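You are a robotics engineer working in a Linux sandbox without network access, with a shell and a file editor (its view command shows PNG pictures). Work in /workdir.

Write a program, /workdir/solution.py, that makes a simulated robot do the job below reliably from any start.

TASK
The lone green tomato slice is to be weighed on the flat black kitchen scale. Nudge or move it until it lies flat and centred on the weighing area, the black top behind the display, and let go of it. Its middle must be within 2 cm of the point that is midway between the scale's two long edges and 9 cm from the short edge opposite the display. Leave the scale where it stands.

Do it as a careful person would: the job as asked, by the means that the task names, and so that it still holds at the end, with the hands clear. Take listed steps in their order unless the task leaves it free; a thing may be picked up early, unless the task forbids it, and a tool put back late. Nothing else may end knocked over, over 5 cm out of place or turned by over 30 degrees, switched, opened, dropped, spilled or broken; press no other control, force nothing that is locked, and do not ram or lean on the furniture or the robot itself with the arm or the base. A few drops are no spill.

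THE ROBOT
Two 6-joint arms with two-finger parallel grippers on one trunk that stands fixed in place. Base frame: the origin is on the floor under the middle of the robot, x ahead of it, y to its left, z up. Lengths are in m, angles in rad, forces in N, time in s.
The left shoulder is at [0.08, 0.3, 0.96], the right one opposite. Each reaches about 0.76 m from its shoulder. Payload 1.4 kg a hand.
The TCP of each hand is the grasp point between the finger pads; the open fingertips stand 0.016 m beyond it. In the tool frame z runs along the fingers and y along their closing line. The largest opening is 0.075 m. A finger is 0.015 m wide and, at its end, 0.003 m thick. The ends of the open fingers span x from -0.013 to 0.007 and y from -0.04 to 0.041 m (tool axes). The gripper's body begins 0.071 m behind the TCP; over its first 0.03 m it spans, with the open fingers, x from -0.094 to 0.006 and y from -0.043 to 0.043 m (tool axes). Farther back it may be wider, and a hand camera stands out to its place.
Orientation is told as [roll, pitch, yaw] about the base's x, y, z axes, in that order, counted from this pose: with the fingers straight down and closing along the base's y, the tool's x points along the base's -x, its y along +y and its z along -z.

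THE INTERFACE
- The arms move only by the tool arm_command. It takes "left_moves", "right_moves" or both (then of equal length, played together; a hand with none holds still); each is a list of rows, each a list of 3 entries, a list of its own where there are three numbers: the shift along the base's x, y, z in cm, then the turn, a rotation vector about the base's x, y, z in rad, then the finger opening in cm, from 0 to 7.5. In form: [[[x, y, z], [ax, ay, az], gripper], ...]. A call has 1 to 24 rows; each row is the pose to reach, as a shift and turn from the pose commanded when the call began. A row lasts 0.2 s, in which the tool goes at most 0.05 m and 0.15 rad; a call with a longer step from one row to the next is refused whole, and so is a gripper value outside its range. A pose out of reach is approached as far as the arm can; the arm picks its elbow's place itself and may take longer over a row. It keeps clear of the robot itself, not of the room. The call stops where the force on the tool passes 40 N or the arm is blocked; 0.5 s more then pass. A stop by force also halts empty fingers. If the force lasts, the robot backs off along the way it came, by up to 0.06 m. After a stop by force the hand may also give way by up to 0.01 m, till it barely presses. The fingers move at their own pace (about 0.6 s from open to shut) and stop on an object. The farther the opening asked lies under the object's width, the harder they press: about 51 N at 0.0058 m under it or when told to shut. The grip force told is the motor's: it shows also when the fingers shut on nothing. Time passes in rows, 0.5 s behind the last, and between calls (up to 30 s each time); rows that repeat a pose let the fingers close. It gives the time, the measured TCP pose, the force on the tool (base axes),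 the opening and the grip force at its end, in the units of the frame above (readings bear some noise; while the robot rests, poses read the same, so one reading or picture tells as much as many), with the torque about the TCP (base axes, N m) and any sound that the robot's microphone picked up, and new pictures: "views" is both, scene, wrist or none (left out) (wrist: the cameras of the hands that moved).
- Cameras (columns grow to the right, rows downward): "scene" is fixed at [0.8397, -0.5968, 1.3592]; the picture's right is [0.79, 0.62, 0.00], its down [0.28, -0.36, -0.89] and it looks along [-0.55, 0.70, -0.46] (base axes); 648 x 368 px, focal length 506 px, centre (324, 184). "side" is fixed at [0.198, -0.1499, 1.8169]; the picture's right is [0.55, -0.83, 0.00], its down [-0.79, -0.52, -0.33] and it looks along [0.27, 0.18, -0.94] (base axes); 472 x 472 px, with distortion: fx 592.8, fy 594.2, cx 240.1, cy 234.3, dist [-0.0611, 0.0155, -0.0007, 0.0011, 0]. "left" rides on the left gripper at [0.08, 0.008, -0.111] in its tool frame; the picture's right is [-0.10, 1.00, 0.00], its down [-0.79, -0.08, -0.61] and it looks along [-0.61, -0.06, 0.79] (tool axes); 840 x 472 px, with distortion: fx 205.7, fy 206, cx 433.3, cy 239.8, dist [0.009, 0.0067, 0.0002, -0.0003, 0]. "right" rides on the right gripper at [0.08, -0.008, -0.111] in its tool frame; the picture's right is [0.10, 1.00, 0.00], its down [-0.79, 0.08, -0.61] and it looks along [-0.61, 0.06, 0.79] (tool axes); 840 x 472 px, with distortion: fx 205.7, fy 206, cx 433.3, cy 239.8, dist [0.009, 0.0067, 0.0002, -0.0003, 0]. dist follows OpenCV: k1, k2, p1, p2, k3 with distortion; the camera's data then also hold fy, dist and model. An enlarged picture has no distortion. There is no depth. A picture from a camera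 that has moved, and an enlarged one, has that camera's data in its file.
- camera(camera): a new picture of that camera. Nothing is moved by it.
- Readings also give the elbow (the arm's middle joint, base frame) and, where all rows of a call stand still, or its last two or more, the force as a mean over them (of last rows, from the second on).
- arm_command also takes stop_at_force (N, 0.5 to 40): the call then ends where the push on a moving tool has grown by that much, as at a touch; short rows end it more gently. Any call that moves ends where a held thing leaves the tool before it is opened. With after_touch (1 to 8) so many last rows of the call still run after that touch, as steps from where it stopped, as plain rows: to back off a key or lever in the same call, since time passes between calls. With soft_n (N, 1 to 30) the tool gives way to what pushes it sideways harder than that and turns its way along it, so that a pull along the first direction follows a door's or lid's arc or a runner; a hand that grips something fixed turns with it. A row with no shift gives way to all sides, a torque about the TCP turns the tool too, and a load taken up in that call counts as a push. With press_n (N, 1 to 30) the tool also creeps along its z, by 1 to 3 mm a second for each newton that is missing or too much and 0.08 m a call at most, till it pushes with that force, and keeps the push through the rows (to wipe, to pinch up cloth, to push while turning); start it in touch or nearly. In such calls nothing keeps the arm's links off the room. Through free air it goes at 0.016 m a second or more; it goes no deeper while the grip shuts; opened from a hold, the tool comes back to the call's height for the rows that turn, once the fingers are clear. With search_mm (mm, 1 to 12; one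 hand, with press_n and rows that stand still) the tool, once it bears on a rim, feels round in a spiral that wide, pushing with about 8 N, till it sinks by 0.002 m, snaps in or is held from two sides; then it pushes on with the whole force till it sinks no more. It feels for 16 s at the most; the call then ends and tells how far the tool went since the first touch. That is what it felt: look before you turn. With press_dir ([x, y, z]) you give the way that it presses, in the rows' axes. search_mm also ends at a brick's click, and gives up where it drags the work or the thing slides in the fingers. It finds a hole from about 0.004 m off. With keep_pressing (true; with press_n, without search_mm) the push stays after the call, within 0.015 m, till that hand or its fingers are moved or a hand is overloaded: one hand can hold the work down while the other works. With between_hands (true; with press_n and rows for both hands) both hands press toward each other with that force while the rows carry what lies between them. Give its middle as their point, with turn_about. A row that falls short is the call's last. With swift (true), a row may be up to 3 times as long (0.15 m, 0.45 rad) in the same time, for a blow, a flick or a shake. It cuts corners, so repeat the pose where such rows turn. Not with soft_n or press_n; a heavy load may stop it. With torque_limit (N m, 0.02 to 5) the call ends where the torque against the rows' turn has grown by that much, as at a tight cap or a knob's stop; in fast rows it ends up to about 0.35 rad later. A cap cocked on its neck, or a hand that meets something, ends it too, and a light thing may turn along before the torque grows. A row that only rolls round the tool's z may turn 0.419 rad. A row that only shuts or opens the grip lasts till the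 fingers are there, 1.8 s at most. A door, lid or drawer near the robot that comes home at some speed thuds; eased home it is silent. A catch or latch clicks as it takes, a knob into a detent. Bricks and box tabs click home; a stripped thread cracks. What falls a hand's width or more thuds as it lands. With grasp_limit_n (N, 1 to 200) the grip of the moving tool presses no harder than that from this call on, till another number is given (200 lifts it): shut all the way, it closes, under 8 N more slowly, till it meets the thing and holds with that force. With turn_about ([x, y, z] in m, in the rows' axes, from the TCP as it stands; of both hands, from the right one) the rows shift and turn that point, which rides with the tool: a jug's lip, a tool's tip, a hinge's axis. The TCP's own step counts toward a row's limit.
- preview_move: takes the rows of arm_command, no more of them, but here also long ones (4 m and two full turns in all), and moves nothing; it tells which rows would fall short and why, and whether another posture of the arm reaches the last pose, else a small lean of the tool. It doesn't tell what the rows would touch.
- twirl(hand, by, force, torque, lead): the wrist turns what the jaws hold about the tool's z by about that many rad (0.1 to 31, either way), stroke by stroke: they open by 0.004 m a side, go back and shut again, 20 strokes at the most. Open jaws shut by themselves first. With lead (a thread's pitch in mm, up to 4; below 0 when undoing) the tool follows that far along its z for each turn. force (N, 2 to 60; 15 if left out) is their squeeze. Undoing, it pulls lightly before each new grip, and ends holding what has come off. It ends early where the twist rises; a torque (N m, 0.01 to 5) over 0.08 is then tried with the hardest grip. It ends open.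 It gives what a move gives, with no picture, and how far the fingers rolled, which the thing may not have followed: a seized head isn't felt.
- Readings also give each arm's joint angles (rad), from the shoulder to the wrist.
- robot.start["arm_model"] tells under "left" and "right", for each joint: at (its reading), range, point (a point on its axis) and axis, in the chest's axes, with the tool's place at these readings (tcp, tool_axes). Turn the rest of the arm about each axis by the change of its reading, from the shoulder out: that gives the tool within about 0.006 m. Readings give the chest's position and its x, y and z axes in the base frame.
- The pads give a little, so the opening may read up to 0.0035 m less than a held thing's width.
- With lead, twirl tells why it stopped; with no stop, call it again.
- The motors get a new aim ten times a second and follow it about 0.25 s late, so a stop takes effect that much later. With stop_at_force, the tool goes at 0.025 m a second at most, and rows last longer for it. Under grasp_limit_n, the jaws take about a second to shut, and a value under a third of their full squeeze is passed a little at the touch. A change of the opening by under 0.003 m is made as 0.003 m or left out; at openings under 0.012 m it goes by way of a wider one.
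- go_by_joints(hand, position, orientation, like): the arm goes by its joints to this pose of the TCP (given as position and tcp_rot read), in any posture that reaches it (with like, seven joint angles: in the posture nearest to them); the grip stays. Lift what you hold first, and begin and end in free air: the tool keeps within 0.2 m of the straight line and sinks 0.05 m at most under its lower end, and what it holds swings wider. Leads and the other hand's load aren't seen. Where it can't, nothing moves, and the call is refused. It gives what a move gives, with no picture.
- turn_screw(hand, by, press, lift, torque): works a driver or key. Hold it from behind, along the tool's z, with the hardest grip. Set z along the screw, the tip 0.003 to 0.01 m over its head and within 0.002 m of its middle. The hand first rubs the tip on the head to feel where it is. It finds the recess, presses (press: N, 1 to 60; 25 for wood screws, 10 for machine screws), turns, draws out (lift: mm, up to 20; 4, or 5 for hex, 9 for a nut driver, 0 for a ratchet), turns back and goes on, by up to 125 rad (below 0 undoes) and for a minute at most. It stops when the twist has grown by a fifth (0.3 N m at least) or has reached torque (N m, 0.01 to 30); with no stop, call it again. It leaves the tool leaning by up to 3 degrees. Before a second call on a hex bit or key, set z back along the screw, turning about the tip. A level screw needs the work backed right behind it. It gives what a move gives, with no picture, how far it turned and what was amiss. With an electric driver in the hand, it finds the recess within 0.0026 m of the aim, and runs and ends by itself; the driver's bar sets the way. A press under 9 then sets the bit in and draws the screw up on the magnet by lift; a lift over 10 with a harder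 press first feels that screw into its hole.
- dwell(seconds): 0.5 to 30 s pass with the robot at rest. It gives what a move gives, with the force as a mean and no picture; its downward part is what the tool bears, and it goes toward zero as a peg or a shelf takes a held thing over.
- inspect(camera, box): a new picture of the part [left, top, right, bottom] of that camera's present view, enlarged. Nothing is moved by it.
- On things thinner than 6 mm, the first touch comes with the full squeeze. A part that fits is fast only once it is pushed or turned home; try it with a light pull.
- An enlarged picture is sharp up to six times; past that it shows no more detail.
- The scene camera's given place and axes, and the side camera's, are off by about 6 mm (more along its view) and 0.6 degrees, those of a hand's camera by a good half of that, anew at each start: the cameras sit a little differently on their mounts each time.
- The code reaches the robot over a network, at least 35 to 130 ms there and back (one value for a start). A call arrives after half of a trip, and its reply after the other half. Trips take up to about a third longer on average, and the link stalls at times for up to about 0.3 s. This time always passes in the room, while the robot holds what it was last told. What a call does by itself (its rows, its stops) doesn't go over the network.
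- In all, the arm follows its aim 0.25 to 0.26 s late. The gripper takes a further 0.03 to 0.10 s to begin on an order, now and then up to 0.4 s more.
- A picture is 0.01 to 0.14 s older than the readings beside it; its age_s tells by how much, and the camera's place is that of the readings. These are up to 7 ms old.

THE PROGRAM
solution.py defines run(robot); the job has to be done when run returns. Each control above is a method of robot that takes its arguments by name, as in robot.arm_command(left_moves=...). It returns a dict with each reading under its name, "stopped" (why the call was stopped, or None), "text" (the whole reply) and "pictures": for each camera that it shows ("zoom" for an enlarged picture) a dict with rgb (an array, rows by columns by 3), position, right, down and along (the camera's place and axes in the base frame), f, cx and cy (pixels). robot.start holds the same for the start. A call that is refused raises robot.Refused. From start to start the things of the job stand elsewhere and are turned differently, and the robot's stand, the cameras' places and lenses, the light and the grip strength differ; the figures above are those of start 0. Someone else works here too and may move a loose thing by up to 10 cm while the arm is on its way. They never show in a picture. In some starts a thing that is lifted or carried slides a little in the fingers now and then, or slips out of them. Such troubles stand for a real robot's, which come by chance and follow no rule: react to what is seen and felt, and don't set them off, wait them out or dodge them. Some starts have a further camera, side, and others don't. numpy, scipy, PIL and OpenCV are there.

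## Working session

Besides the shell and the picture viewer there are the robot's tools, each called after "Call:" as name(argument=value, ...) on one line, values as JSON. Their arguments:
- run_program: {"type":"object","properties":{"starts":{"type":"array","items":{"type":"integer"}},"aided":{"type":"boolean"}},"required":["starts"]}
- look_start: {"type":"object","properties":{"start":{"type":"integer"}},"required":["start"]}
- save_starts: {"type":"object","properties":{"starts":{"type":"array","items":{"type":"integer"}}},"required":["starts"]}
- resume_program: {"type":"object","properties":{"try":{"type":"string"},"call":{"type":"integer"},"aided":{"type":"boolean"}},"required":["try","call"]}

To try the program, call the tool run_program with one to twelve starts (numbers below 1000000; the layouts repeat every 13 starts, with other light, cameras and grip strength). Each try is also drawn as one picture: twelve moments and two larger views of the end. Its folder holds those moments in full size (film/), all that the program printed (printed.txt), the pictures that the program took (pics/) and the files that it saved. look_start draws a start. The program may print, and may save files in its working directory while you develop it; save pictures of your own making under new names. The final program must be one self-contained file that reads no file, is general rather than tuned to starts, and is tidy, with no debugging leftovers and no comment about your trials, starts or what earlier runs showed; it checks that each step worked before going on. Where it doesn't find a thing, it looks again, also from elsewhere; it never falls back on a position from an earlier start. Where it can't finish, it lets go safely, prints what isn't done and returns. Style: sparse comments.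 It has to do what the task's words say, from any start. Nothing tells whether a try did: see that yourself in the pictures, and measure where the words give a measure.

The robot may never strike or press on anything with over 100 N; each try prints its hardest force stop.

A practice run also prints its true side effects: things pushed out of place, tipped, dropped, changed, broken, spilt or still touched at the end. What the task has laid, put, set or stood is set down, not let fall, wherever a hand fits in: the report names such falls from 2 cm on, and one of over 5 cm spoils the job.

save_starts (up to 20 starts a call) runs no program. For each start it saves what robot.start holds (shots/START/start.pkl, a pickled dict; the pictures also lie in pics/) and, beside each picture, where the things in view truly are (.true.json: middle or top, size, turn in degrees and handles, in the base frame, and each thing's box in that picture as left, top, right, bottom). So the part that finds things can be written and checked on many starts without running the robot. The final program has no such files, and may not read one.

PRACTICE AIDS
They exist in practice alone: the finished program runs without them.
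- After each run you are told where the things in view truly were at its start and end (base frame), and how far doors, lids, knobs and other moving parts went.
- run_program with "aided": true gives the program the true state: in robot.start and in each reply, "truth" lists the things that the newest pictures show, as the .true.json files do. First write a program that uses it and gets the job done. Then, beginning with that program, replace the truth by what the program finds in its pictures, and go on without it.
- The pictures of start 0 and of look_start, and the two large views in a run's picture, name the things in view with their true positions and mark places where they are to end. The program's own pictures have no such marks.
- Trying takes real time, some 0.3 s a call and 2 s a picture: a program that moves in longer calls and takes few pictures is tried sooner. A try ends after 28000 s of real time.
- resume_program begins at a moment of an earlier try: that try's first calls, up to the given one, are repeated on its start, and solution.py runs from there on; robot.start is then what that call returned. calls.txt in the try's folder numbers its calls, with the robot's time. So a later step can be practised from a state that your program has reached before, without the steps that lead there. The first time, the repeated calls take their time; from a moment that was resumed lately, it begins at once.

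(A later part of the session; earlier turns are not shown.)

Call:
run_program(starts=[0,1,3,4,5,6,7,8,9,10,11,12], aided=true)

```text
start 0: the program ran to its end; ended at 140 s after 85 calls; force stops 0; side effects: none; picture: runs/012_start0/film.png
truly, at the start (base frame, m): green tomato slice middle [0.566, -0.001, 0.933], turned 173.0 degrees; kitchen scale pan top [0.579, -0.03, 0.928], turned -45.0 degrees; kitchen scale tare button middle [0.544, -0.143, 0.929], slid to -0.0 (shut 0.0, open 0.002); sunflower oil bottle middle [0.636, 0.255, 1.046], turned -45.0 degrees; kitchen scale middle [0.566, -0.043, 0.919], turned -45.0 degrees; lid middle [0.636, 0.255, 1.177], turned -45.0 degrees; measuring jug middle [0.779, -0.256, 0.982], turned -15.0 degrees; cupboard door middle [0.489, -0.165, 0.515], turned to 0.0 degrees (shut 0.0, open 94.0); buttermilk carton middle [0.771, 0.106, 1.026], turned -35.0 degrees
truly, at the end (base frame, m): green tomato slice middle [0.563, -0.005, 0.933], turned 177.0 degrees; kitchen scale pan top [0.579, -0.03, 0.928], turned -45.0 degrees; kitchen scale tare button middle [0.544, -0.143, 0.929], slid to -0.0 (shut 0.0, open 0.002); kitchen scale middle [0.566, -0.043, 0.919], turned -45.0 degrees; sunflower oil bottle middle [0.636, 0.255, 1.046], turned -45.0 degrees; lid middle [0.636, 0.255, 1.177], turned -45.0 degrees; measuring jug middle [0.779, -0.256, 0.982], turned -15.0 degrees; lid middle [0.771, 0.106, 1.141], turned -35.0 degrees; buttermilk carton middle [0.771, 0.106, 1.026], turned -35.0 degrees
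truly, parts that move: kitchen scale tare button slides from 0 (shut) to 2 (open) mm: -0 at the start, -0 to -0 on the way, -0 at the end; cupboard door turns from 0 (shut) to 94 (open) degrees: 0 at the start, 0 to 0 on the way, 0 at the end
ped in row 1 (right hand): the held thing left the tool; the commanded pose is now the measured one
  move [ 0.  -0.  12.3] err [ -0.1  -0.4 -12.7] [-0.1  0.1 -0. ] dq [-0.6  0.4 -0.   1.5 -0.4 -0.4] lead [0. 0. 0. 0. 0. 0.] t 111.1
Looking again: stopped in row 1 (right hand): the held thing left the tool; the commanded pose is now the measured one.
 grip 0.075 0.0749 0.0
  move [ 0.  0. 50.] err [ 0.2 -0.1  0.2] [-0.1  0.2  0.1] dq [  -0.7   51.9 -294.1  246.    -1.9   -2. ] lead [ 0.7  7.5  5.  -3.5  1.9  2. ] t 115.3
  move [-156.7  -93.8   98.9] err [-0.3 -0.3 -0.1] [ 0.2 -0.1  0.1] dq [  -6.8 -664.6  534.   218.8  -17.5   -7.8] lead [ -3.  -10.2   4.3   8.4  -2.7  -2.8] t 119.0
 look28 grip-slice [-184.9    3.9  154.4] roll 0.3 pitch 35.4 dskew [ 0.3 -0. ] slice in scale [27.1 30.9  4.5] TRUE [25.5 29.7  5. ] tilt 0
  move [158.9  92.8 -95. ] err [-1.7  1.3  0.7] [-0.1  0.2  0. ] dq [   4.9  701.8 -626.  -152.    11.1    6.5] lead [ 0.3  5.4 13.2 -8.7  3.4  1.1] t 124.2
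 look29 grip-slice [ 1.1  0.6 57.2] roll 0.3 pitch 39.6 dskew [0.2 0.2] slice in scale [26.  30.9  4.9] TRUE [25.5 29.7  5. ] tilt 0
  move [ -0.9  -0.8 -37.2] err [-0.4  0.7 -2.9] [-0.   0.4 -0.1] dq [   2.1  -69.4  286.  -216.5    4.4    1.6] lead [  0.9 -18.8  10.3 -12.6   4.7  -6.9] t 127.2
 look30 grip-slice [-0.1 -0.  15.1] roll -0.0 pitch 39.4 dskew [-0.3  0.1] slice in scale [27.2 31.1  5. ] TRUE [25.5 29.7  5. ] tilt 0
  move [ -0.    0.  -15.1] err [ 1.1 -0.8  1.1] [ 0.1 -0.2 -0.1] dq [ -2.6 -20.4  98.4 -93.   -1.9  -1.3] lead [ -0.7 -14.    7.5  -7.4  -3.4  -5.1] t 129.4
 look31 grip-slice [0.6 0.2 0.9] roll -0.1 pitch 40.4 dskew [-0.  -0.1] slice in scale [27.1 31.3  5.1] TRUE [25.5 29.7  5. ] tilt 0
   STOP stopped in row 3 (right hand): the held thing left the tool; the commanded pose is now the measured one
Looking again: stopped in row 3 (right hand): the held thing left the tool; the commanded pose is now the measured one.
 grip 0.075 0.0749 0.1
  move [ 0.  0. 50.] err [-0.2 -0.6 -1.3] [-0.1  0.2  0.1] dq [  -1.2   39.8 -265.5  228.6   -2.1   -2.3] lead [  1.1  16.5 -17.7  11.1   2.1   2.3] t 135.9
  move [-155.8  -92.9  100.2] err [-2.7 -1.5 -4.3] [-0.5  0.9  0.2] dq [  -4.7 -641.6  497.   257.7  -11.6   -4.9] lead [ -3.3 -15.7   2.4   2.7  -1.8  -1.5] t 139.6
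 look32 grip-slice [-188.2    2.8  149.9] roll 0.1 pitch 34.2 dskew [ 0.2 -0.2] slice in scale [27.2 30.2  4.6] TRUE [24.7 29.   5. ] tilt 0
Not done: the slice wasn't seen lying centred on the weighing area.

start 1: the program ran to its end; ended at 135 s after 81 calls; force stops 0; side effects: none; picture: runs/012_start1/film.png
truly, at the start (base frame, m): green tomato slice middle [0.552, -0.119, 0.935], turned 2.0 degrees; kitchen scale pan top [0.573, -0.035, 0.928], turned -45.0 degrees; kitchen scale tare button middle [0.538, -0.148, 0.929], slid to -0.0 (shut 0.0, open 0.002); sunflower oil bottle middle [0.672, 0.148, 1.046], turned -45.0 degrees; kitchen scale middle [0.56, -0.048, 0.919], turned -45.0 degrees; cupboard door middle [0.524, -0.271, 0.515], turned to 0.0 degrees (shut 0.0, open 94.0); lid middle [0.672, 0.148, 1.177], turned -45.0 degrees
truly, at the end (base frame, m): green tomato slice middle [0.551, -0.117, 0.935], turned 8.0 degrees; kitchen scale pan top [0.573, -0.035, 0.928], turned -45.0 degrees; kitchen scale tare button middle [0.538, -0.148, 0.929], slid to -0.0 (shut 0.0, open 0.002); kitchen scale middle [0.56, -0.048, 0.919], turned -45.0 degrees; sunflower oil bottle middle [0.672, 0.148, 1.046], turned -45.0 degrees; measuring jug middle [0.771, -0.26, 0.982], turned -15.0 degrees; lid middle [0.672, 0.148, 1.177], turned -45.0 degrees
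truly, parts that move: kitchen scale tare button slides from 0 (shut) to 2 (open) mm: -0 at the start, -0 to -0 on the way, -0 at the end; cupboard door turns from 0 (shut) to 94 (open) degrees: 0 at the start, 0 to 0 on the way, 0 at the end
] roll -0.0 pitch 38.2 dskew [ 0. -0.] slice in scale [-51.8 -43.9   5.5] TRUE [-55.9 -41.7   7. ] tilt 2
   STOP stopped in row 3 (right hand): the held thing left the tool; the commanded pose is now the measured one
Looking again: stopped in row 3 (right hand): the held thing left the tool; the commanded pose is now the measured one.
 grip 0.075 0.075 0.1
  move [ 0.  0. 50.] err [ 0.9 -0.2 -0.5] [-0.  -0.2  0. ] dq [  -0.7   -2.7 -191.   190.7    0.2   -2.1] lead [  0.7  15.6 -15.8  16.1  -0.2   2.1] t 111.4
  move [-170.8  -64.1   98.2] err [-3.9 -1.2 -3.4] [-0.3  1.  -0.2] dq [  -1.8 -598.2  299.3  377.9   -5.7   -3.2] lead [ -4.4 -13.3  -5.1   1.2  -5.7  -7.7] t 115.0
 look26 grip-slice [-191.7    3.5  149.6] roll 0.1 pitch 34.3 dskew [ 0.1 -0.3] slice in scale [-50.1 -45.9   2.4] TRUE [-55.9 -41.7   7. ] tilt 2
  move [179.6  65.  -90.1] err [ 3.8 -0.3  1.6] [ 0.  -0.6 -0.2] dq [  -4.7  643.3 -395.7 -321.6    5.6   -0.2] lead [-2.4  8.6 -1.9 -5.3  1.5  3.2] t 120.0
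 look27 grip-slice [10.9 -1.7 58.4] roll -0.2 pitch 38.2 dskew [-0.1  0.3] slice in scale [-54.1 -43.5   4.6] TRUE [-55.9 -41.7   7. ] tilt 2
  move [-10.7  -2.5 -38.3] err [-0.9  2.1 -3. ] [0.2 0.2 0.2] dq [   4.4  -51.2  239.6 -183.4   -7.1    3.3] lead [  0.9 -16.    4.5  -1.5  -2.    1.2] t 122.9
 look28 grip-slice [-1.9 -0.1 15.1] roll 0.2 pitch 37.8 dskew [-0.1  0.1] slice in scale [-52.8 -44.2   5.3] TRUE [-55.9 -41.7   7. ] tilt 2
  move [  1.7   0.9 -15.2] err [-0.6 -0.2 -0.1] [0.1 0.1 0.1] dq [  1.4   8.2  50.1 -61.2   2.9   1. ] lead [ 3.1 13.   5.4 -5.   6.2  3.2] t 125.0
 look29 grip-slice [-1.4 -0.3  0.7] roll 0.2 pitch 38.1 dskew [ 0.2 -0.1] slice in scale [-51.9 -44.5   5.4] TRUE [-55.9 -41.7   7. ] tilt 2
   STOP stopped in row 3 (right hand): the held thing left the tool; the commanded pose is now the measured one
Looking again: stopped in row 3 (right hand): the held thing left the tool; the commanded pose is now the measured one.
 grip 0.075 0.075 0.0
  move [ 0.  0. 50.] err [ 0.2 -0.1 -1.1] [-0.1  0.2 -0.1] dq [  -0.     0.6 -197.1  200.4    1.2    1.5] lead [-0.  11.7 -8.9  6.2 -1.4 -1.5] t 131.0
  move [-169.5  -63.7   98.8] err [-2.8 -1.5 -1.5] [-0.1  0.4  0.1] dq [  -5.2 -603.4  302.7  361.9   -9.7  -12.2] lead [-1.4 -9.1 -5.2  2.9 -1.5 -1.3] t 134.5
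 look30 grip-slice [-189.6    3.2  150.8] roll -0.0 pitch 34.9 dskew [ 0.  -0.3] slice in scale [-51.1 -45.7   3.2] TRUE [-55.2 -42.4   7. ] tilt 2
Not done: the slice wasn't seen lying centred on the weighing area.

start 3: the program ran to its end; ended at 172 s after 137 calls; force stops 0; side effects: none; picture: runs/012_start3/film.png
truly, at the start (base frame, m): green tomato slice middle [0.565, -0.105, 0.933], turned 87.0 degrees; kitchen scale pan top [0.545, -0.067, 0.928], turned -45.0 degrees; kitchen scale tare button middle [0.511, -0.18, 0.929], slid to -0.0 (shut 0.0, open 0.002); kitchen scale middle [0.532, -0.08, 0.919], turned -45.0 degrees; sunflower oil bottle middle [0.707, 0.113, 1.046], turned -45.0 degrees; measuring jug middle [0.745, -0.292, 0.982], turned -15.0 degrees; cupboard door middle [0.559, -0.306, 0.515], turned to 0.0 degrees (shut 0.0, open 94.0)
truly, at the end (base frame, m): green tomato slice middle [0.565, -0.105, 0.933], turned 87.0 degrees; kitchen scale pan top [0.545, -0.067, 0.928], turned -45.0 degrees; kitchen scale tare button middle [0.511, -0.18, 0.929], slid to -0.0 (shut 0.0, open 0.002); kitchen scale middle [0.532, -0.08, 0.919], turned -45.0 degrees; measuring jug middle [0.745, -0.292, 0.982], turned -15.0 degrees; sunflower oil bottle middle [0.707, 0.113, 1.046], turned -45.0 degrees; lid middle [0.707, 0.113, 1.177], turned -45.0 degrees
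truly, parts that move: kitchen scale tare button slides from 0 (shut) to 2 (open) mm: -0 at the start, -0 to -0 on the way, -0 at the end; cupboard door turns from 0 (shut) to 94 (open) degrees: 0 at the start, 0 to 0 on the way, 0 at the end
.9 -28.3   1.4   2.2] lead [ 4.5 -9.1 -6.   1.4  4.9  9.8] t 154.9
 look57 grip-slice [ 0.  -0.1 18.6] roll -0.1 pitch 34.2 dskew [0.  0.1] slice in scale [  7.5 -41.9   4.3] TRUE [  5.7 -41.    5. ] tilt 0
  move [ -0.    0.1 -18.6] err [0.4 0.2 2.7] [ 0.1 -0.3 -0.1] dq [  0.2  -5.8  73.7 -70.1   0.9   4.3] lead [ 2.5 -6.7  4.  -5.1  1.5  7.4] t 157.2
 look58 grip-slice [ 0.2 -0.1  2.3] roll -0.0 pitch 34.4 dskew [ 0.  -0.1] slice in scale [  7.4 -41.7   4.7] TRUE [  5.7 -41.    5. ] tilt 0
  move [-0.2  0.  -2.2] err [ 0.2 -0.   1.5] [ 0.2 -0.2  0. ] dq [-0.7  2.2 -1.6  1.4 -2.4 -0.5] lead [  2.3  24.  -13.4   7.9  -1.5  -1.9] t 158.7
 look59 grip-slice [0.4 0.  2.1] roll 0.0 pitch 34.3 dskew [-0.  -0.1] slice in scale [  7.3 -41.8   4.7] TRUE [  5.7 -41.    5. ] tilt 0
  move [-0.3 -0.1 -2.1] err [0.7 0.  2. ] [-0.1  0.   0.1] dq [ -0.2  10.1 -19.4  16.4   0.1  -2.6] lead [ 3.  17.2  4.5 -6.2 -0.4 -1.2] t 160.3
 look60 grip-slice [0.5 0.1 2.3] roll -0.0 pitch 33.9 dskew [0.1 0.1] slice in scale [  7.4 -41.9   4.6] TRUE [  5.7 -41.    5. ] tilt 0
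  move [-0.4 -0.2 -2.3] err [1.  0.6 2.9] [ 0.2 -0.3 -0.1] dq [  0.3  -4.5   7.9 -10.4   1.1   4.3] lead [  2.8 -11.1  12.8  -8.9   5.1   5.1] t 161.8
 look61 grip-slice [1.4 0.1 2.1] roll 0.1 pitch 34.2 dskew [-0.1  0.1] slice in scale [  7.2 -41.8   4.8] TRUE [  5.7 -41.    5. ] tilt 0
  move [-1.2 -0.6 -2.1] err [1.3 0.3 2.2] [ 0.2 -0.7  0.1] dq [ -0.3 -11.6  23.1 -21.4  -0.2  -3.7] lead [ 1.2 -2.8 -1.3  7.9  1.  -4.9] t 163.3
 look62 grip-slice [1.4 0.1 2.1] roll -0.0 pitch 34.8 dskew [ 0. -0.] slice in scale [  7.2 -41.7   4.8] TRUE [  5.7 -41.    5. ] tilt 0
  move [-1.1 -0.5 -2. ] err [ 1.3 -0.1  1. ] [ 0.2 -0.5  0. ] dq [-1.2  5.3 -6.8  6.4 -0.2 -0.1] lead [ 0.4 23.7 -9.3 12.9  0.9  3.9] t 165.1
 look63 grip-slice [1.5 0.1 2.1] roll -0.0 pitch 34.6 dskew [ 0.  -0.1] slice in scale [  7.2 -41.7   4.8] TRUE [  5.7 -41.    5. ] tilt 0
Looking again: the hand doesn't settle where it should.
  move [ 0.  0. 50.] err [-0.5 -0.4 -6.8] [-0.3  0.9 -0. ] dq [  -0.6   54.8 -273.4  235.6   -0.7   -0.2] lead [ 1.   9.  -5.1  2.6  1.6  4.1] t 168.0
  move [-171.4  -65.7  103.2] err [ 0.9 -0.3 -1.5] [-0.3  0.  -0.2] dq [  -7.8 -750.7  639.7   89.6   -6.1  -15.8] lead [-3.2 -9.1  0.8  7.5 -7.4 -5.9] t 171.6
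 look64 grip-slice [-185.7    5.   150.1] roll -0.2 pitch 35.3 dskew [ 0.1 -0.4] slice in scale [  8.9 -43.1   3. ] TRUE [  5.7 -41.    5. ] tilt 0
Not done: the slice wasn't seen lying centred on the weighing area.

start 4: the program ran to its end; ended at 37 s after 24 calls; force stops 0; side effects: none; picture: runs/012_start4/film.png
truly, at the start (base frame, m): green tomato slice middle [0.556, -0.116, 0.933], turned -73.0 degrees; kitchen scale pan top [0.5, -0.108, 0.928], turned -45.0 degrees; kitchen scale tare button middle [0.465, -0.221, 0.929], slid to -0.0 (shut 0.0, open 0.002); kitchen scale middle [0.487, -0.121, 0.919], turned -45.0 degrees; sunflower oil bottle middle [0.672, 0.148, 1.046], turned -45.0 degrees; measuring jug middle [0.699, -0.333, 0.982], turned -15.0 degrees; lid middle [0.672, 0.148, 1.177], turned -45.0 degrees; cupboard door middle [0.524, -0.271, 0.515], turned to 0.0 degrees (shut 0.0, open 94.0)
truly, at the end (base frame, m): green tomato slice middle [0.501, -0.112, 0.933], turned -71.0 degrees; kitchen scale pan top [0.5, -0.108, 0.928], turned -45.0 degrees; kitchen scale tare button middle [0.465, -0.221, 0.929], slid to -0.0 (shut 0.0, open 0.002); kitchen scale middle [0.487, -0.121, 0.919], turned -45.0 degrees; sunflower oil bottle middle [0.672, 0.148, 1.046], turned -45.0 degrees; measuring jug middle [0.699, -0.333, 0.982], turned -15.0 degrees; lid middle [0.672, 0.148, 1.177], turned -45.0 degrees
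truly, parts that move: kitchen scale tare button slides from 0 (shut) to 2 (open) mm: -0 at the start, -0 to -0 on the way, -0 at the end; cupboard door turns from 0 (shut) to 94 (open) degrees: 0 at the start, 0 to 0 on the way, 0 at the end
.6 0.8 2.3] [ 0.4 -0.1  0.2] dq [  49.6  789.3 -777.     0.5   54.8  -15.4] lead [ 6.   5.6  5.7 -2.9 11.  -2.1] t 13.5
 look2 grip-slice [ 0.  10.7 61. ] roll 0.4 pitch 30.1 dskew [0.  0.2] slice in scale [ 49.1 -45.2   7.1] TRUE [ 52.3 -45.3   5. ] tilt 0
  move [  3.8  -9.4 -41. ] err [-0.7 -0.3 -4.6] [-0.1  0.7 -0.2] dq [ -19.6  -42.7  251.5 -196.4   -3.6  -10.7] lead [ -3.2 -19.8  11.4 -11.1  -4.   -8.1] t 16.7
 look3 grip-slice [-1.2  2.8 14.8] roll 0.1 pitch 29.3 dskew [-0.1  0. ] slice in scale [ 48.9 -45.6   6.7] TRUE [ 52.3 -45.3   5. ] tilt 0
  move [ 2.  -2.2  5.1] err [ 0.1  1.  -0.6] [ 0.  -0.  -0.1] dq [-4.  -5.9 -3.3 -4.2 -3.3 -7.3] lead [ -5.4 -18.3  -1.1  -8.3  -5.6  -8.6] t 18.4
 look4 grip-slice [ 1.1  1.  19.4] roll 0.0 pitch 30.0 dskew [0. 0.] slice in scale [ 49.2 -45.4   6.7] TRUE [ 52.3 -45.3   5. ] tilt 0
  move [ -0.7  -1.4 -19.4] err [-0.4  0.6 -0.3] [-0.   0.2  0.2] dq [ -1.2 -10.5  94.3 -81.1  -2.8  -4.4] lead [ -5.6 -19.4  14.3 -12.3  -3.4  -6.1] t 20.8
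 look5 grip-slice [-1.3  0.2  0.1] roll -0.0 pitch 29.8 dskew [-0.1  0.1] slice in scale [ 49.8 -45.5   6.1] TRUE [ 52.3 -45.3   5. ] tilt 0
 grip 0.061 0.0612 1.7
 look6 grip-slice [-0.1  0.2 -0.4] roll 0.1 pitch 29.9 dskew [ 0. -0.] slice in scale [ 48.1 -45.2   6.6] TRUE [ 50.9 -45.3   6. ] tilt 0
  move [ 0.   0.  10.9] err [-1.4 -1.1 -1.4] [-0.   0.3  0.1] dq [ -1.7  -0.8 -38.4  44.   -2.8  -1.6] lead [ -3.5   8.6 -10.    1.5  -0.8  -4.6] t 24.8
 look7 grip-slice [-0.8  0.1  0.1] roll 0.2 pitch 29.6 dskew [ 0. -0.] slice in scale [ 47.  -45.3  16.3] TRUE [ 48.8 -46.   16. ] tilt 0
  move [-51.8   9.3   0.2] err [-1.3 -0.1 -1.6] [-0.4  0.3 -0.1] dq [  64.  -197.3  305.8 -103.6   16.6    6.6] lead [  2.8 -21.6  14.2 -17.1   2.7   2.1] t 27.7
Looking again: the slice is no longer where it was.
  move [ 0.   0.  -9.5] err [-0.3  0.4  0.7] [ 0.1 -0.1  0. ] dq [  0.7   0.   35.6 -37.6  -0.7   0.7] lead [  2.1   4.8  12.4 -13.6   3.3   1.5] t 29.5
 grip 0.075 0.0748 0.1
  move [ 0.  0. 50.] err [0.8 0.  0. ] [-0.  -0.2  0. ] dq [  -0.3    4.1 -203.2  195.8    0.6   -1.9] lead [ 2.4  7.2 -7.8  5.7  2.6  3.3] t 33.7
  move [-120.4  -73.9  107.6] err [-0.3 -0.1  2.7] [ 0.1 -0.7 -0.3] dq [ -41.8 -542.1  226.   218.3   17.2   31.3] lead [ -8.3 -12.9  -8.2   8.7  -5.2  -1.3] t 37.0
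 look9 grip-slice [-132.3  -29.8  161.1] roll 0.0 pitch 35.9 dskew [ 0.2 -0.1] slice in scale [13.3 -2.9  7.5] TRUE [16.3 -3.5  5. ] tilt 0
Done: the slice lies 0.7 cm from the middle of the weighing area.

start 5: the program ran to its end; ended at 19 s after 17 calls; force stops 0; side effects: none; picture: runs/012_start5/film.png
truly, at the start (base frame, m): green tomato slice middle [0.58, 0.021, 0.933], turned 1.0 degrees; kitchen scale pan top [0.535, 0.014, 0.928], turned -45.0 degrees; kitchen scale tare button middle [0.5, -0.098, 0.929], slid to -0.0 (shut 0.0, open 0.002); kitchen scale middle [0.522, 0.001, 0.919], turned -45.0 degrees; measuring jug middle [0.735, -0.211, 0.982], turned -15.0 degrees; sunflower oil bottle middle [0.707, 0.184, 1.046], turned -45.0 degrees; cupboard door middle [0.559, -0.236, 0.515], turned to 0.0 degrees (shut 0.0, open 94.0); lid middle [0.707, 0.184, 1.177], turned -45.0 degrees
truly, at the end (base frame, m): green tomato slice middle [0.58, 0.021, 0.933], turned 1.0 degrees; kitchen scale pan top [0.535, 0.014, 0.928], turned -45.0 degrees; kitchen scale middle [0.522, 0.001, 0.919], turned -45.0 degrees; kitchen scale tare button middle [0.5, -0.098, 0.929], slid to -0.0 (shut 0.0, open 0.002); sunflower oil bottle middle [0.707, 0.184, 1.046], turned -45.0 degrees; lid middle [0.707, 0.184, 1.177], turned -45.0 degrees; measuring jug middle [0.735, -0.211, 0.982], turned -15.0 degrees; cupboard door middle [0.559, -0.236, 0.515], turned to 0.0 degrees (shut 0.0, open 94.0); buttermilk carton middle [0.841, 0.035, 1.026], turned -35.0 degrees
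truly, parts that move: kitchen scale tare button slides from 0 (shut) to 2 (open) mm: -0 at the start, -0 to -0 on the way, -0 at the end; cupboard door turns from 0 (shut) to 94 (open) degrees: 0 at the start, 0 to 0 on the way, 0 at the end
ove [  46.2 -186.3  112.2] err [ 2.2 -0.8 -3.5] [0.2 0.2 0.1] dq [ 481.3 -124.6 -213.  -263.4   -5.     1.3] lead [ 3.9  6.8 -9.8 -0.3  3.1 -3.9] t 8.5
 look1 grip-slice [-192.5    1.3  167.1] roll -1.3 pitch 31.9 dskew [0.1 3.1] slice in scale [ 60.  -52.9  -7. ] TRUE [ 55.2 -26.9   5. ] tilt 0
Looking again: no clear way to take the slice is within reach.
  move [  6.6  -7.5 -19. ] err [-0.6  0.2 -0.3] [ 0.1  0.4 -0. ] dq [  18.3  -37.5  144.9 -154.6   21.9   -5.3] lead [  5.  -15.7  14.7 -11.3   6.8  -4. ] t 10.5
 look2 grip-slice [-186.1   -1.8  147.8] roll -0.7 pitch 34.4 dskew [-0.4  0.4] slice in scale [ 60.5 -54.8  -6.9] TRUE [ 55.2 -26.9   5. ] tilt 0
Looking again: no clear way to take the slice is within reach.
  move [ 2.9 -1.8  0.6] err [ 0.9 -2.   0.1] [ 0.2 -0.2  0. ] dq [ 11.9   9.4  -7.7 -13.8  20.9  -0. ] lead [-1.3  5.3 -3.9 -6.  -1.5 -6.3] t 12.2
 look3 grip-slice [-181.3   -1.2  149.1] roll -0.0 pitch 35.1 dskew [-0.2  0.2] slice in scale [ 60.7 -55.4  -7.5] TRUE [ 55.2 -26.9   5. ] tilt 0
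Looking again: no clear way to take the slice is within reach.
  move [-0.5  1.7 -0.6] err [ 0.4  0.6 -1.7] [ 0.1  0.  -0.1] dq [-5.2 -5.3 14.6 -7.5 -3.  -6.5] lead [ -2.2 -13.5   5.2  -1.   -4.1  -2.2] t 13.9
 look4 grip-slice [-182.6   -1.2  147. ] roll 0.2 pitch 34.9 dskew [ 0.1 -0. ] slice in scale [ 60.9 -55.3  -7.3] TRUE [ 55.2 -26.9   5. ] tilt 0
Looking again: no clear way to take the slice is within reach.
  move [0.4 0.6 1.4] err [-1.  -0.2  0.6] [-0.1 -0.1  0. ] dq [-1.  -5.5  0.3  0.4 -0.8  5.5] lead [ -4.6  -8.1 -11.4   7.8  -5.1   2.1] t 15.6
 look5 grip-slice [-182.9   -1.4  147.9] roll 0.2 pitch 35.4 dskew [ 0.1 -0.3] slice in scale [ 60.7 -54.8  -6.8] TRUE [ 55.2 -26.9   5. ] tilt 0
Looking again: no clear way to take the slice is within reach.
  move [1.1 1.2 0.7] err [0.  0.9 1.3] [-0.1 -0.1 -0. ] dq [ -8.    6.7 -18.2  16.4  -6.4  -3.1] lead [-1.5  9.6 -7.2  4.3 -3.2 -1.2] t 17.3
 look6 grip-slice [-182.7    1.5  150.4] roll 0.0 pitch 35.1 dskew [0. 0.] slice in scale [ 60.6 -54.9  -7.1] TRUE [ 55.2 -26.9   5. ] tilt 0
Looking again: no clear way to take the slice is within reach.
  move [-0.4 -1.2 -1.9] err [-0.3  0.7 -1.7] [ 0.1  0.2 -0.1] dq [ 1.9 -0.3 12.7 -7.3 -0.  -0.1] lead [ 2.7  9.5  1.8 -1.2  3.   5.2] t 18.9
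 look7 grip-slice [-183.3    1.6  147.8] roll -0.1 pitch 34.6 dskew [-0.   0.2] slice in scale [ 60.7 -55.1  -7.1] TRUE [ 55.2 -26.9   5. ] tilt 0
Not done: the slice wasn't seen lying centred on the weighing area.

start 6: the program ran to its end; ended at 132 s after 77 calls; force stops 0; side effects: none; picture: runs/012_start6/film.png
truly, at the start (base frame, m): green tomato slice middle [0.5, 0.035, 0.933], turned 169.0 degrees; kitchen scale pan top [0.51, -0.028, 0.928], turned -45.0 degrees; kitchen scale tare button middle [0.475, -0.14, 0.929], slid to -0.0 (shut 0.0, open 0.002); kitchen scale middle [0.497, -0.04, 0.919], turned -45.0 degrees; measuring jug middle [0.709, -0.252, 0.982], turned -15.0 degrees; sunflower oil bottle middle [0.707, 0.255, 1.046], turned -45.0 degrees; cupboard door middle [0.559, -0.165, 0.515], turned to 0.0 degrees (shut 0.0, open 94.0); lid middle [0.707, 0.255, 1.177], turned -45.0 degrees
truly, at the end (base frame, m): green tomato slice middle [0.51, 0.045, 0.933], turned 170.0 degrees; kitchen scale pan top [0.51, -0.028, 0.928], turned -45.0 degrees; kitchen scale tare button middle [0.475, -0.14, 0.929], slid to -0.0 (shut 0.0, open 0.002); kitchen scale middle [0.497, -0.04, 0.919], turned -45.0 degrees; measuring jug middle [0.709, -0.252, 0.982], turned -15.0 degrees; sunflower oil bottle middle [0.707, 0.255, 1.046], turned -45.0 degrees; lid middle [0.707, 0.255, 1.177], turned -45.0 degrees; cupboard door middle [0.559, -0.165, 0.515], turned to 0.0 degrees (shut 0.0, open 94.0)
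truly, parts that move: kitchen scale tare button slides from 0 (shut) to 2 (open) mm: -0 at the start, -0 to -0 on the way, -0 at the end; cupboard door turns from 0 (shut) to 94 (open) degrees: 0 at the start, 0 to 0 on the way, 0 at the end
eft hand): the held thing left the tool; the commanded pose is now the measured one.
 grip 0.075 0.0746 0.1
  move [ 0.  0. 50.] err [ 0.4  0.2 -2.3] [0.1 0.1 0. ] dq [  -0.8   25.3 -231.9  208.6   -0.4   -0.7] lead [  0.8  14.3 -18.8  15.4   0.4   0.7] t 106.5
  move [-161.    90.8   98.7] err [-4.   1.8 -1.1] [ 0.6  0.4 -0.2] dq [   9.2 -757.8  583.6  122.3   14.1   -9.1] lead [-0.2 -9.9  8.3  0.  -0.2 -1.1] t 110.1
 look23 grip-slice [-185.8   -1.   169.4] roll 1.5 pitch 30.7 dskew [2.8 2.6] slice in scale [72.4 31.2  2.5] TRUE [66.5 50.9  5. ] tilt 0
  move [ 163.6  -88.7 -109.3] err [-0.6 -0.4 -0.4] [ 0. -0.  0.] dq [ -16.7  682.5 -399.4 -271.5  -24.5   10.9] lead [ -5.5  16.9 -21.    8.1  -6.6   2.3] t 115.1
 look24 grip-slice [-0.8  0.3 40.2] roll 0.6 pitch 30.4 dskew [ 0.3 -0.6] slice in scale [68.6 40.5  7.7] TRUE [66.5 50.9  5. ] tilt 0
  move [  0.9  -0.2 -20.2] err [ 0.5  0.  -2. ] [0.2 0.3 0.1] dq [ -4.8  16.1  57.6 -59.8 -11.4   1.1] lead [ -4.3   7.8  17.8 -15.7  -5.9   2.5] t 117.3
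 look25 grip-slice [-1.1  0.4 16.8] roll -0.2 pitch 30.7 dskew [-0.7 -0.8] slice in scale [70.2 37.   5.4] TRUE [66.5 50.9  5. ] tilt 0
  move [  0.8  -1.1 -16.7] err [ 0.1 -0.   2.8] [ 0.  -0.2 -0. ] dq [  3.3  15.9  26.4 -33.1   6.5  -2.2] lead [  0.6  14.2  19.8 -18.5  -0.6  -1.5] t 119.6
 look26 grip-slice [-0.   1.4  2.1] roll -1.0 pitch 31.4 dskew [-1.6 -0.5] slice in scale [72.1 33.9  3.6] TRUE [66.5 50.9  5. ] tilt 0
  move [-0.5 -1.6 -1.9] err [ 1.8 -0.4  2.1] [-0.4 -0.1  0.1] dq [  6.7  29.1 -54.6  44.5  14.3   0.7] lead [ 4.  10.8 -9.1  4.8  6.1 -3.1] t 121.5
 look27 grip-slice [3.  1.5 1.5] roll -0.8 pitch 31.1 dskew [-0.8 -0.4] slice in scale [72.  33.9  2.9] TRUE [66.5 50.9  5. ] tilt 0
   STOP stopped in row 3 (left hand): the held thing left the tool; the commanded pose is now the measured one
Looking again: stopped in row 3 (left hand): the held thing left the tool; the commanded pose is now the measured one.
 grip 0.075 0.0749 0.0
  move [ 0.  0. 50.] err [ 0.3 -0.6 -1.7] [ 0.1  0.2 -0.1] dq [   0.6   33.4 -248.8  219.3   -0.8   -1.2] lead [-0.6  9.1 -7.1  6.9  0.8  1.2] t 127.9
  move [-163.6   90.9   97.5] err [-0.8  1.7  0.5] [ 0.1 -0.  -0.2] dq [   0.4 -778.1  621.2   87.    -0.7  -11.2] lead [  7.7 -11.2  11.1   4.9   7.6   3. ] t 131.5
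 look28 grip-slice [-182.8   -1.   171.2] roll 1.3 pitch 31.4 dskew [2.8 2.5] slice in scale [75.2 32.   2.7] TRUE [69.3 50.9  5. ] tilt 0
Not done: the slice wasn't seen lying centred on the weighing area.

start 7: the program ran to its end; ended at 161 s after 111 calls; force stops 0; side effects: none; picture: runs/012_start7/film.png
truly, at the start (base frame, m): green tomato slice middle [0.609, -0.073, 0.933], turned -65.0 degrees; kitchen scale pan top [0.643, -0.095, 0.928], turned -45.0 degrees; kitchen scale tare button middle [0.609, -0.207, 0.929], slid to -0.0 (shut 0.0, open 0.002); sunflower oil bottle middle [0.636, 0.255, 1.046], turned -45.0 degrees; kitchen scale middle [0.631, -0.107, 0.919], turned -45.0 degrees; lid middle [0.636, 0.255, 1.177], turned -45.0 degrees; cupboard door middle [0.489, -0.165, 0.515], turned to 0.0 degrees (shut 0.0, open 94.0); buttermilk carton middle [0.771, 0.106, 1.026], turned -35.0 degrees
truly, at the end (base frame, m): green tomato slice middle [0.609, -0.073, 0.933], turned -65.0 degrees; kitchen scale pan top [0.643, -0.095, 0.928], turned -45.0 degrees; kitchen scale tare button middle [0.609, -0.207, 0.929], slid to -0.0 (shut 0.0, open 0.002); kitchen scale middle [0.631, -0.107, 0.919], turned -45.0 degrees; sunflower oil bottle middle [0.636, 0.255, 1.046], turned -45.0 degrees; lid middle [0.636, 0.255, 1.177], turned -45.0 degrees; lid middle [0.771, 0.106, 1.141], turned -35.0 degrees; buttermilk carton middle [0.771, 0.106, 1.026], turned -35.0 degrees; measuring jug middle [0.843, -0.319, 0.982], turned -15.0 degrees
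truly, parts that move: kitchen scale tare button slides from 0 (shut) to 2 (open) mm: -0 at the start, -0 to -0 on the way, -0 at the end; cupboard door turns from 0 (shut) to 94 (open) degrees: 0 at the start, 0 to 0 on the way, 0 at the end
2  -19.2   10.4] lead [-2.9 -1.8  4.9 -3.1 -3.9  3.8] t 141.3
 look44 grip-slice [-1.2  0.3 20.3] roll -0.3 pitch 50.3 dskew [-0.2 -0.3] slice in scale [ 8.7 39.7  5. ] TRUE [ 8.5 39.6  5. ] tilt 0
  move [  1.3   0.1 -20.2] err [-0.1 -0.5  0.5] [ 0.   0.1 -0.3] dq [ -2.8  18.3  43.2 -54.1  -3.5   4.8] lead [ -3.1  12.7  11.2 -10.4  -6.6   0.5] t 143.8
 look45 grip-slice [-30.2   1.3   5.8] roll -0.0 pitch 49.9 dskew [-0.1 -0.1] slice in scale [36.6 26.6 -0.6] TRUE [ 8.5 39.6  5. ] tilt 0
  move [28.6 10.  -5.8] err [0.9 0.2 5.6] [ 0.1 -0.7 -0.2] dq [  -3.3  146.2 -246.8   87.4   -2.1   -6. ] lead [ -4.3  21.3  -6.4  22.5 -10.4  -3.9] t 146.7
 look46 grip-slice [10.5 -0.4  4.7] roll -0.1 pitch 50.7 dskew [0.1 0. ] slice in scale [26.2 29.6  0.9] TRUE [ 8.5 39.6  5. ] tilt 0
  move [-9.8 -3.6 -4.6] err [3.7 2.2 4.9] [ 0.6 -1.4  0.3] dq [  0.1 -48.5  93.6 -59.2  -7.3  -4.9] lead [-2.4 -2.6  3.8 19.2 -3.6  0.2] t 148.6
 look47 grip-slice [7.3 0.4 3.6] roll 0.0 pitch 51.4 dskew [-0.   0.1] slice in scale [23.8 30.8  2.1] TRUE [ 8.5 39.6  5. ] tilt 0
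  move [-6.5 -3.  -3.3] err [2.2 2.3 3.1] [ 0.3 -0.8  0.3] dq [  2.3 -13.3  18.8   3.6   3.    1.2] lead [ 0.3 -3.8  7.8 33.8  3.5  5. ] t 150.6
 look48 grip-slice [ 1.4 -0.1  3.9] roll -0.0 pitch 51.0 dskew [ 0.  -0.1] slice in scale [25.6 30.   1.7] TRUE [ 8.5 39.6  5. ] tilt 0
  move [-1.2 -0.3 -3.8] err [0.8 0.3 3.5] [ 0.1 -0.5 -0. ] dq [  1.8   6.8 -16.   18.2   6.5   3.6] lead [ 0.4 22.3 -5.2 27.7  0.8  5. ] t 152.2
 look49 grip-slice [-3.4  0.5  4.9] roll -0.0 pitch 50.5 dskew [ 0.1 -0. ] slice in scale [29.1 27.6  0.7] TRUE [ 8.5 39.6  5. ] tilt 0
  move [ 3.4  0.8 -4.8] err [ 1.  -0.6  4.9] [ 0.3 -0.7 -0.1] dq [ -2.6  18.  -29.8   7.8  -0.5  -0.3] lead [ -2.4  31.2 -12.8  34.7  -6.1   0.6] t 153.9
 look50 grip-slice [2.3 0.3 4.7] roll -0.0 pitch 50.7 dskew [-0.   0.1] slice in scale [27.5 28.4  1. ] TRUE [ 8.5 39.6  5. ] tilt 0
Looking again: the hand doesn't settle where it should.
  move [ 0.  0. 50.] err [ -2.8  -1.8 -11.6] [-0.7  1.8  0.1] dq [  -1.4   34.8 -234.1  232.3   -1.8   -0.4] lead [ -1.   12.1 -10.3   7.2  -4.1   1. ] t 156.9
  move [-165.9  -66.4  107.9] err [-0.7 -0.6 -2.2] [-0.1  0.7 -0.1] dq [   5.5 -507.8  264.   496.6    8.2   18. ] lead [  2.2 -10.6  -6.    4.8   3.    2.6] t 160.5
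 look51 grip-slice [-157.6    1.3  137.9] roll 1.6 pitch 34.8 dskew [1.5 0.1] slice in scale [ 7.6 36.6  5.6] TRUE [ 8.5 39.6  5. ] tilt 0
Not done: the slice wasn't seen lying centred on the weighing area.

start 8: the program ran to its end; ended at 124 s after 74 calls; force stops 0; side effects: none; picture: runs/012_start8/film.png
truly, at the start (base frame, m): green tomato slice middle [0.626, -0.104, 0.933], turned 133.0 degrees; kitchen scale pan top [0.607, -0.058, 0.928], turned -45.0 degrees; kitchen scale tare button middle [0.572, -0.17, 0.929], slid to -0.0 (shut 0.0, open 0.002); sunflower oil bottle middle [0.636, 0.255, 1.046], turned -45.0 degrees; kitchen scale middle [0.594, -0.071, 0.919], turned -45.0 degrees; lid middle [0.636, 0.255, 1.177], turned -45.0 degrees; cupboard door middle [0.489, -0.165, 0.515], turned to 0.0 degrees (shut 0.0, open 94.0); measuring jug middle [0.806, -0.282, 0.982], turned -15.0 degrees; buttermilk carton middle [0.771, 0.106, 1.026], turned -35.0 degrees
truly, at the end (base frame, m): green tomato slice middle [0.644, -0.102, 0.933], turned 145.0 degrees; kitchen scale pan top [0.607, -0.058, 0.928], turned -45.0 degrees; kitchen scale tare button middle [0.572, -0.17, 0.929], slid to -0.0 (shut 0.0, open 0.002); kitchen scale middle [0.594, -0.071, 0.919], turned -45.0 degrees; sunflower oil bottle middle [0.636, 0.255, 1.046], turned -45.0 degrees; measuring jug middle [0.806, -0.282, 0.982], turned -15.0 degrees; lid middle [0.636, 0.255, 1.177], turned -45.0 degrees; lid middle [0.771, 0.106, 1.141], turned -35.0 degrees; buttermilk carton middle [0.771, 0.106, 1.026], turned -35.0 degrees
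truly, parts that move: kitchen scale tare button slides from 0 (shut) to 2 (open) mm: -0 at the start, -0 to -0 on the way, -0 at the end; cupboard door turns from 0 (shut) to 94 (open) degrees: 0 at the start, 0 to 0 on the way, 0 at the end
d [ -2.  -15.5   5.7 -15.8   0.8  -4.8] t 97.2
 look24 grip-slice [-1.8  0.7 15.7] roll 0.1 pitch 47.4 dskew [-0.1  0.1] slice in scale [ 14.7 -56.6   5.9] TRUE [ 13.4 -57.3   5. ] tilt 0
  move [  1.9  -0.1 -15.8] err [-0.2  0.1  1.9] [ 0.   0.  -0.1] dq [ -0.9  -4.9  70.3 -76.5   0.1  -0.6] lead [ -3.6 -15.7  15.3 -21.9  -2.   -6.7] t 99.3
Looking again: the slice is no longer where it was.
  move [ 0.  0. 50.] err [-0.4 -0.8 -3.3] [-0.1  0.3  0.1] dq [  -1.3   30.1 -242.7  217.4   -1.4   -1.8] lead [ -2.1  16.  -19.    7.8   0.   -4.1] t 102.1
  move [-170.1  -56.8  101.9] err [-1.  -0.6  1.1] [ 0.1 -0.1 -0.1] dq [  14.3 -536.   310.   445.4   30.5   38.1] lead [  2.4  -9.7 -18.7   6.5   4.8   1.5] t 105.7
 look26 grip-slice [-183.1  -14.3  152.2] roll -0.4 pitch 35.8 dskew [-0.2 -0.8] slice in scale [ 14.  -56.5   5.7] TRUE [ 13.4 -57.3   5. ] tilt 0
  move [167.3  69.9 -94.1] err [0.7 0.8 1.7] [ 0.1 -0.3 -0.1] dq [   9.7  572.4 -420.3 -370.   -17.3  -15.2] lead [  1.   14.6 -12.  -11.3  -2.5  -6.4] t 110.9
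 look27 grip-slice [ 0.6 11.4 60.9] roll 0.5 pitch 47.8 dskew [0.4 0.6] slice in scale [ 13.9 -57.    5.5] TRUE [ 13.4 -57.3   5. ] tilt 0
  move [  3.1 -10.3 -41. ] err [-0.7  0.4 -3. ] [-0.1  0.3  0.1] dq [ -17.7  -55.9  276.2 -217.7   -9.8  -20.2] lead [ -3.3 -15.3   9.9 -19.   -0.6  -6.3] t 113.9
 look28 grip-slice [-0.3  3.4 15.2] roll -0.0 pitch 47.4 dskew [-0.2  0.2] slice in scale [ 14.7 -56.5   5.9] TRUE [ 13.4 -57.3   5. ] tilt 0
  move [ 1.4 -3.1  4.8] err [-0.7 -0.5 -4.9] [-0.3  0.2 -0. ] dq [ -5.8  -9.4  20.2 -16.2  -1.1  -5. ] lead [ -3.6 -13.6  -6.3  -6.9  -4.1  -4.6] t 115.6
 look29 grip-slice [-1.  -0.4 15.3] roll -0.2 pitch 47.8 dskew [ 0.1 -0.1] slice in scale [ 14.8 -56.7   5.8] TRUE [ 13.4 -57.3   5. ] tilt 0
  move [  0.8   0.6 -15.3] err [ 0.1 -0.8  0.5] [ 0.1 -0.2 -0.1] dq [ -2.   -3.9  69.4 -72.1  -3.9   1.8] lead [-1.7  3.7 -7.7 -4.2 -1.6  1.4] t 117.7
Looking again: the slice is no longer where it was.
  move [ 0.  0. 50.] err [-0.8 -0.3 -1.7] [-0.2  0.4  0. ] dq [   0.1   31.7 -253.5  229.7    0.5   -0.4] lead [-1.8 10.6 -8.2 -3.3 -2.2  1.7] t 120.5
  move [-170.   -56.3  101.6] err [1.  0.1 2.6] [ 0.2 -0.5 -0.1] dq [  15.  -530.6  300.2  443.    31.6   39.4] lead [  2.2 -10.8  -8.1   6.    5.    0.8] t 124.1
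 look31 grip-slice [-180.7  -14.8  153.5] roll -0.4 pitch 36.2 dskew [-0.3 -0.7] slice in scale [ 14.1 -56.6   5.7] TRUE [ 13.4 -57.3   5. ] tilt 0
Not done: the slice wasn't seen lying centred on the weighing area.

start 9: the program ran to its end; ended at 142 s after 92 calls; force stops 0; side effects: none; picture: runs/012_start9/film.png
truly, at the start (base frame, m): green tomato slice middle [0.646, -0.061, 0.933], turned -159.0 degrees; kitchen scale pan top [0.623, -0.074, 0.928], turned -45.0 degrees; kitchen scale tare button middle [0.588, -0.187, 0.929], slid to -0.0 (shut 0.0, open 0.002); sunflower oil bottle middle [0.636, 0.255, 1.046], turned -45.0 degrees; kitchen scale middle [0.61, -0.087, 0.919], turned -45.0 degrees; lid middle [0.636, 0.255, 1.177], turned -45.0 degrees; cupboard door middle [0.489, -0.165, 0.515], turned to 0.0 degrees (shut 0.0, open 94.0); measuring jug middle [0.822, -0.299, 0.982], turned -15.0 degrees; buttermilk carton middle [0.771, 0.106, 1.026], turned -35.0 degrees
truly, at the end (base frame, m): green tomato slice middle [0.645, -0.057, 0.933], turned -160.0 degrees; kitchen scale pan top [0.623, -0.074, 0.928], turned -45.0 degrees; kitchen scale tare button middle [0.588, -0.187, 0.929], slid to -0.0 (shut 0.0, open 0.002); kitchen scale middle [0.61, -0.087, 0.919], turned -45.0 degrees; sunflower oil bottle middle [0.636, 0.255, 1.046], turned -45.0 degrees; lid middle [0.771, 0.106, 1.141], turned -35.0 degrees; lid middle [0.636, 0.255, 1.177], turned -45.0 degrees; buttermilk carton middle [0.771, 0.106, 1.026], turned -35.0 degrees; measuring jug middle [0.822, -0.299, 0.982], turned -15.0 degrees
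truly, parts that move: kitchen scale tare button slides from 0 (shut) to 2 (open) mm: -0 at the start, -0 to -0 on the way, -0 at the end; cupboard door turns from 0 (shut) to 94 (open) degrees: 0 at the start, 0 to 0 on the way, 0 at the end
again: stopped in row 3 (right hand): the held thing left the tool; the commanded pose is now the measured one.
 grip 0.075 0.0747 0.0
  move [ 0.  0. 50.] err [ 0.1  0.2 -1.4] [0. 0. 0.] dq [   0.3   18.  -225.   206.9    0.2    0.2] lead [ -0.3  16.4 -19.3  15.9  -0.1  -0.1] t 118.7
  move [-169.6  -70.9  100.8] err [-0.8 -0.5  5.9] [ 0.4 -0.7  0. ] dq [  -7.8 -486.4  174.7  586.8  -11.4  -14.3] lead [-2.8 -7.2 -9.8 11.8 -2.9 -4.5] t 122.3
 look32 grip-slice [-180.7    4.7  148.7] roll 2.5 pitch 37.8 dskew [ 2.9 -0.9] slice in scale [ 50.7 -11.8   1.1] TRUE [46.  -3.5  5. ] tilt 0
  move [163.7  71.8 -90.7] err [-0.4  0.7 -4.3] [-0.2  0.4  0.1] dq [  25.1  593.7 -465.2 -335.7   48.4   -7.1] lead [  2.8  15.2 -24.2  18.1   5.   -4.1] t 127.2
 look33 grip-slice [-1.5 -0.2 60.8] roll -1.7 pitch 48.1 dskew [-2.1  0.7] slice in scale [43.2 -3.3  6.5] TRUE [46.  -3.5  5. ] tilt 0
  move [ 1.8 -1.3 -1.1] err [-0.9 -0.7 -7.5] [-0.5  0.6 -0.2] dq [ -10.3  -71.3  181.5 -130.1  -21.2   16.7] lead [ -4.2 -10.3  -9.5  -1.3  -9.    4.5] t 129.1
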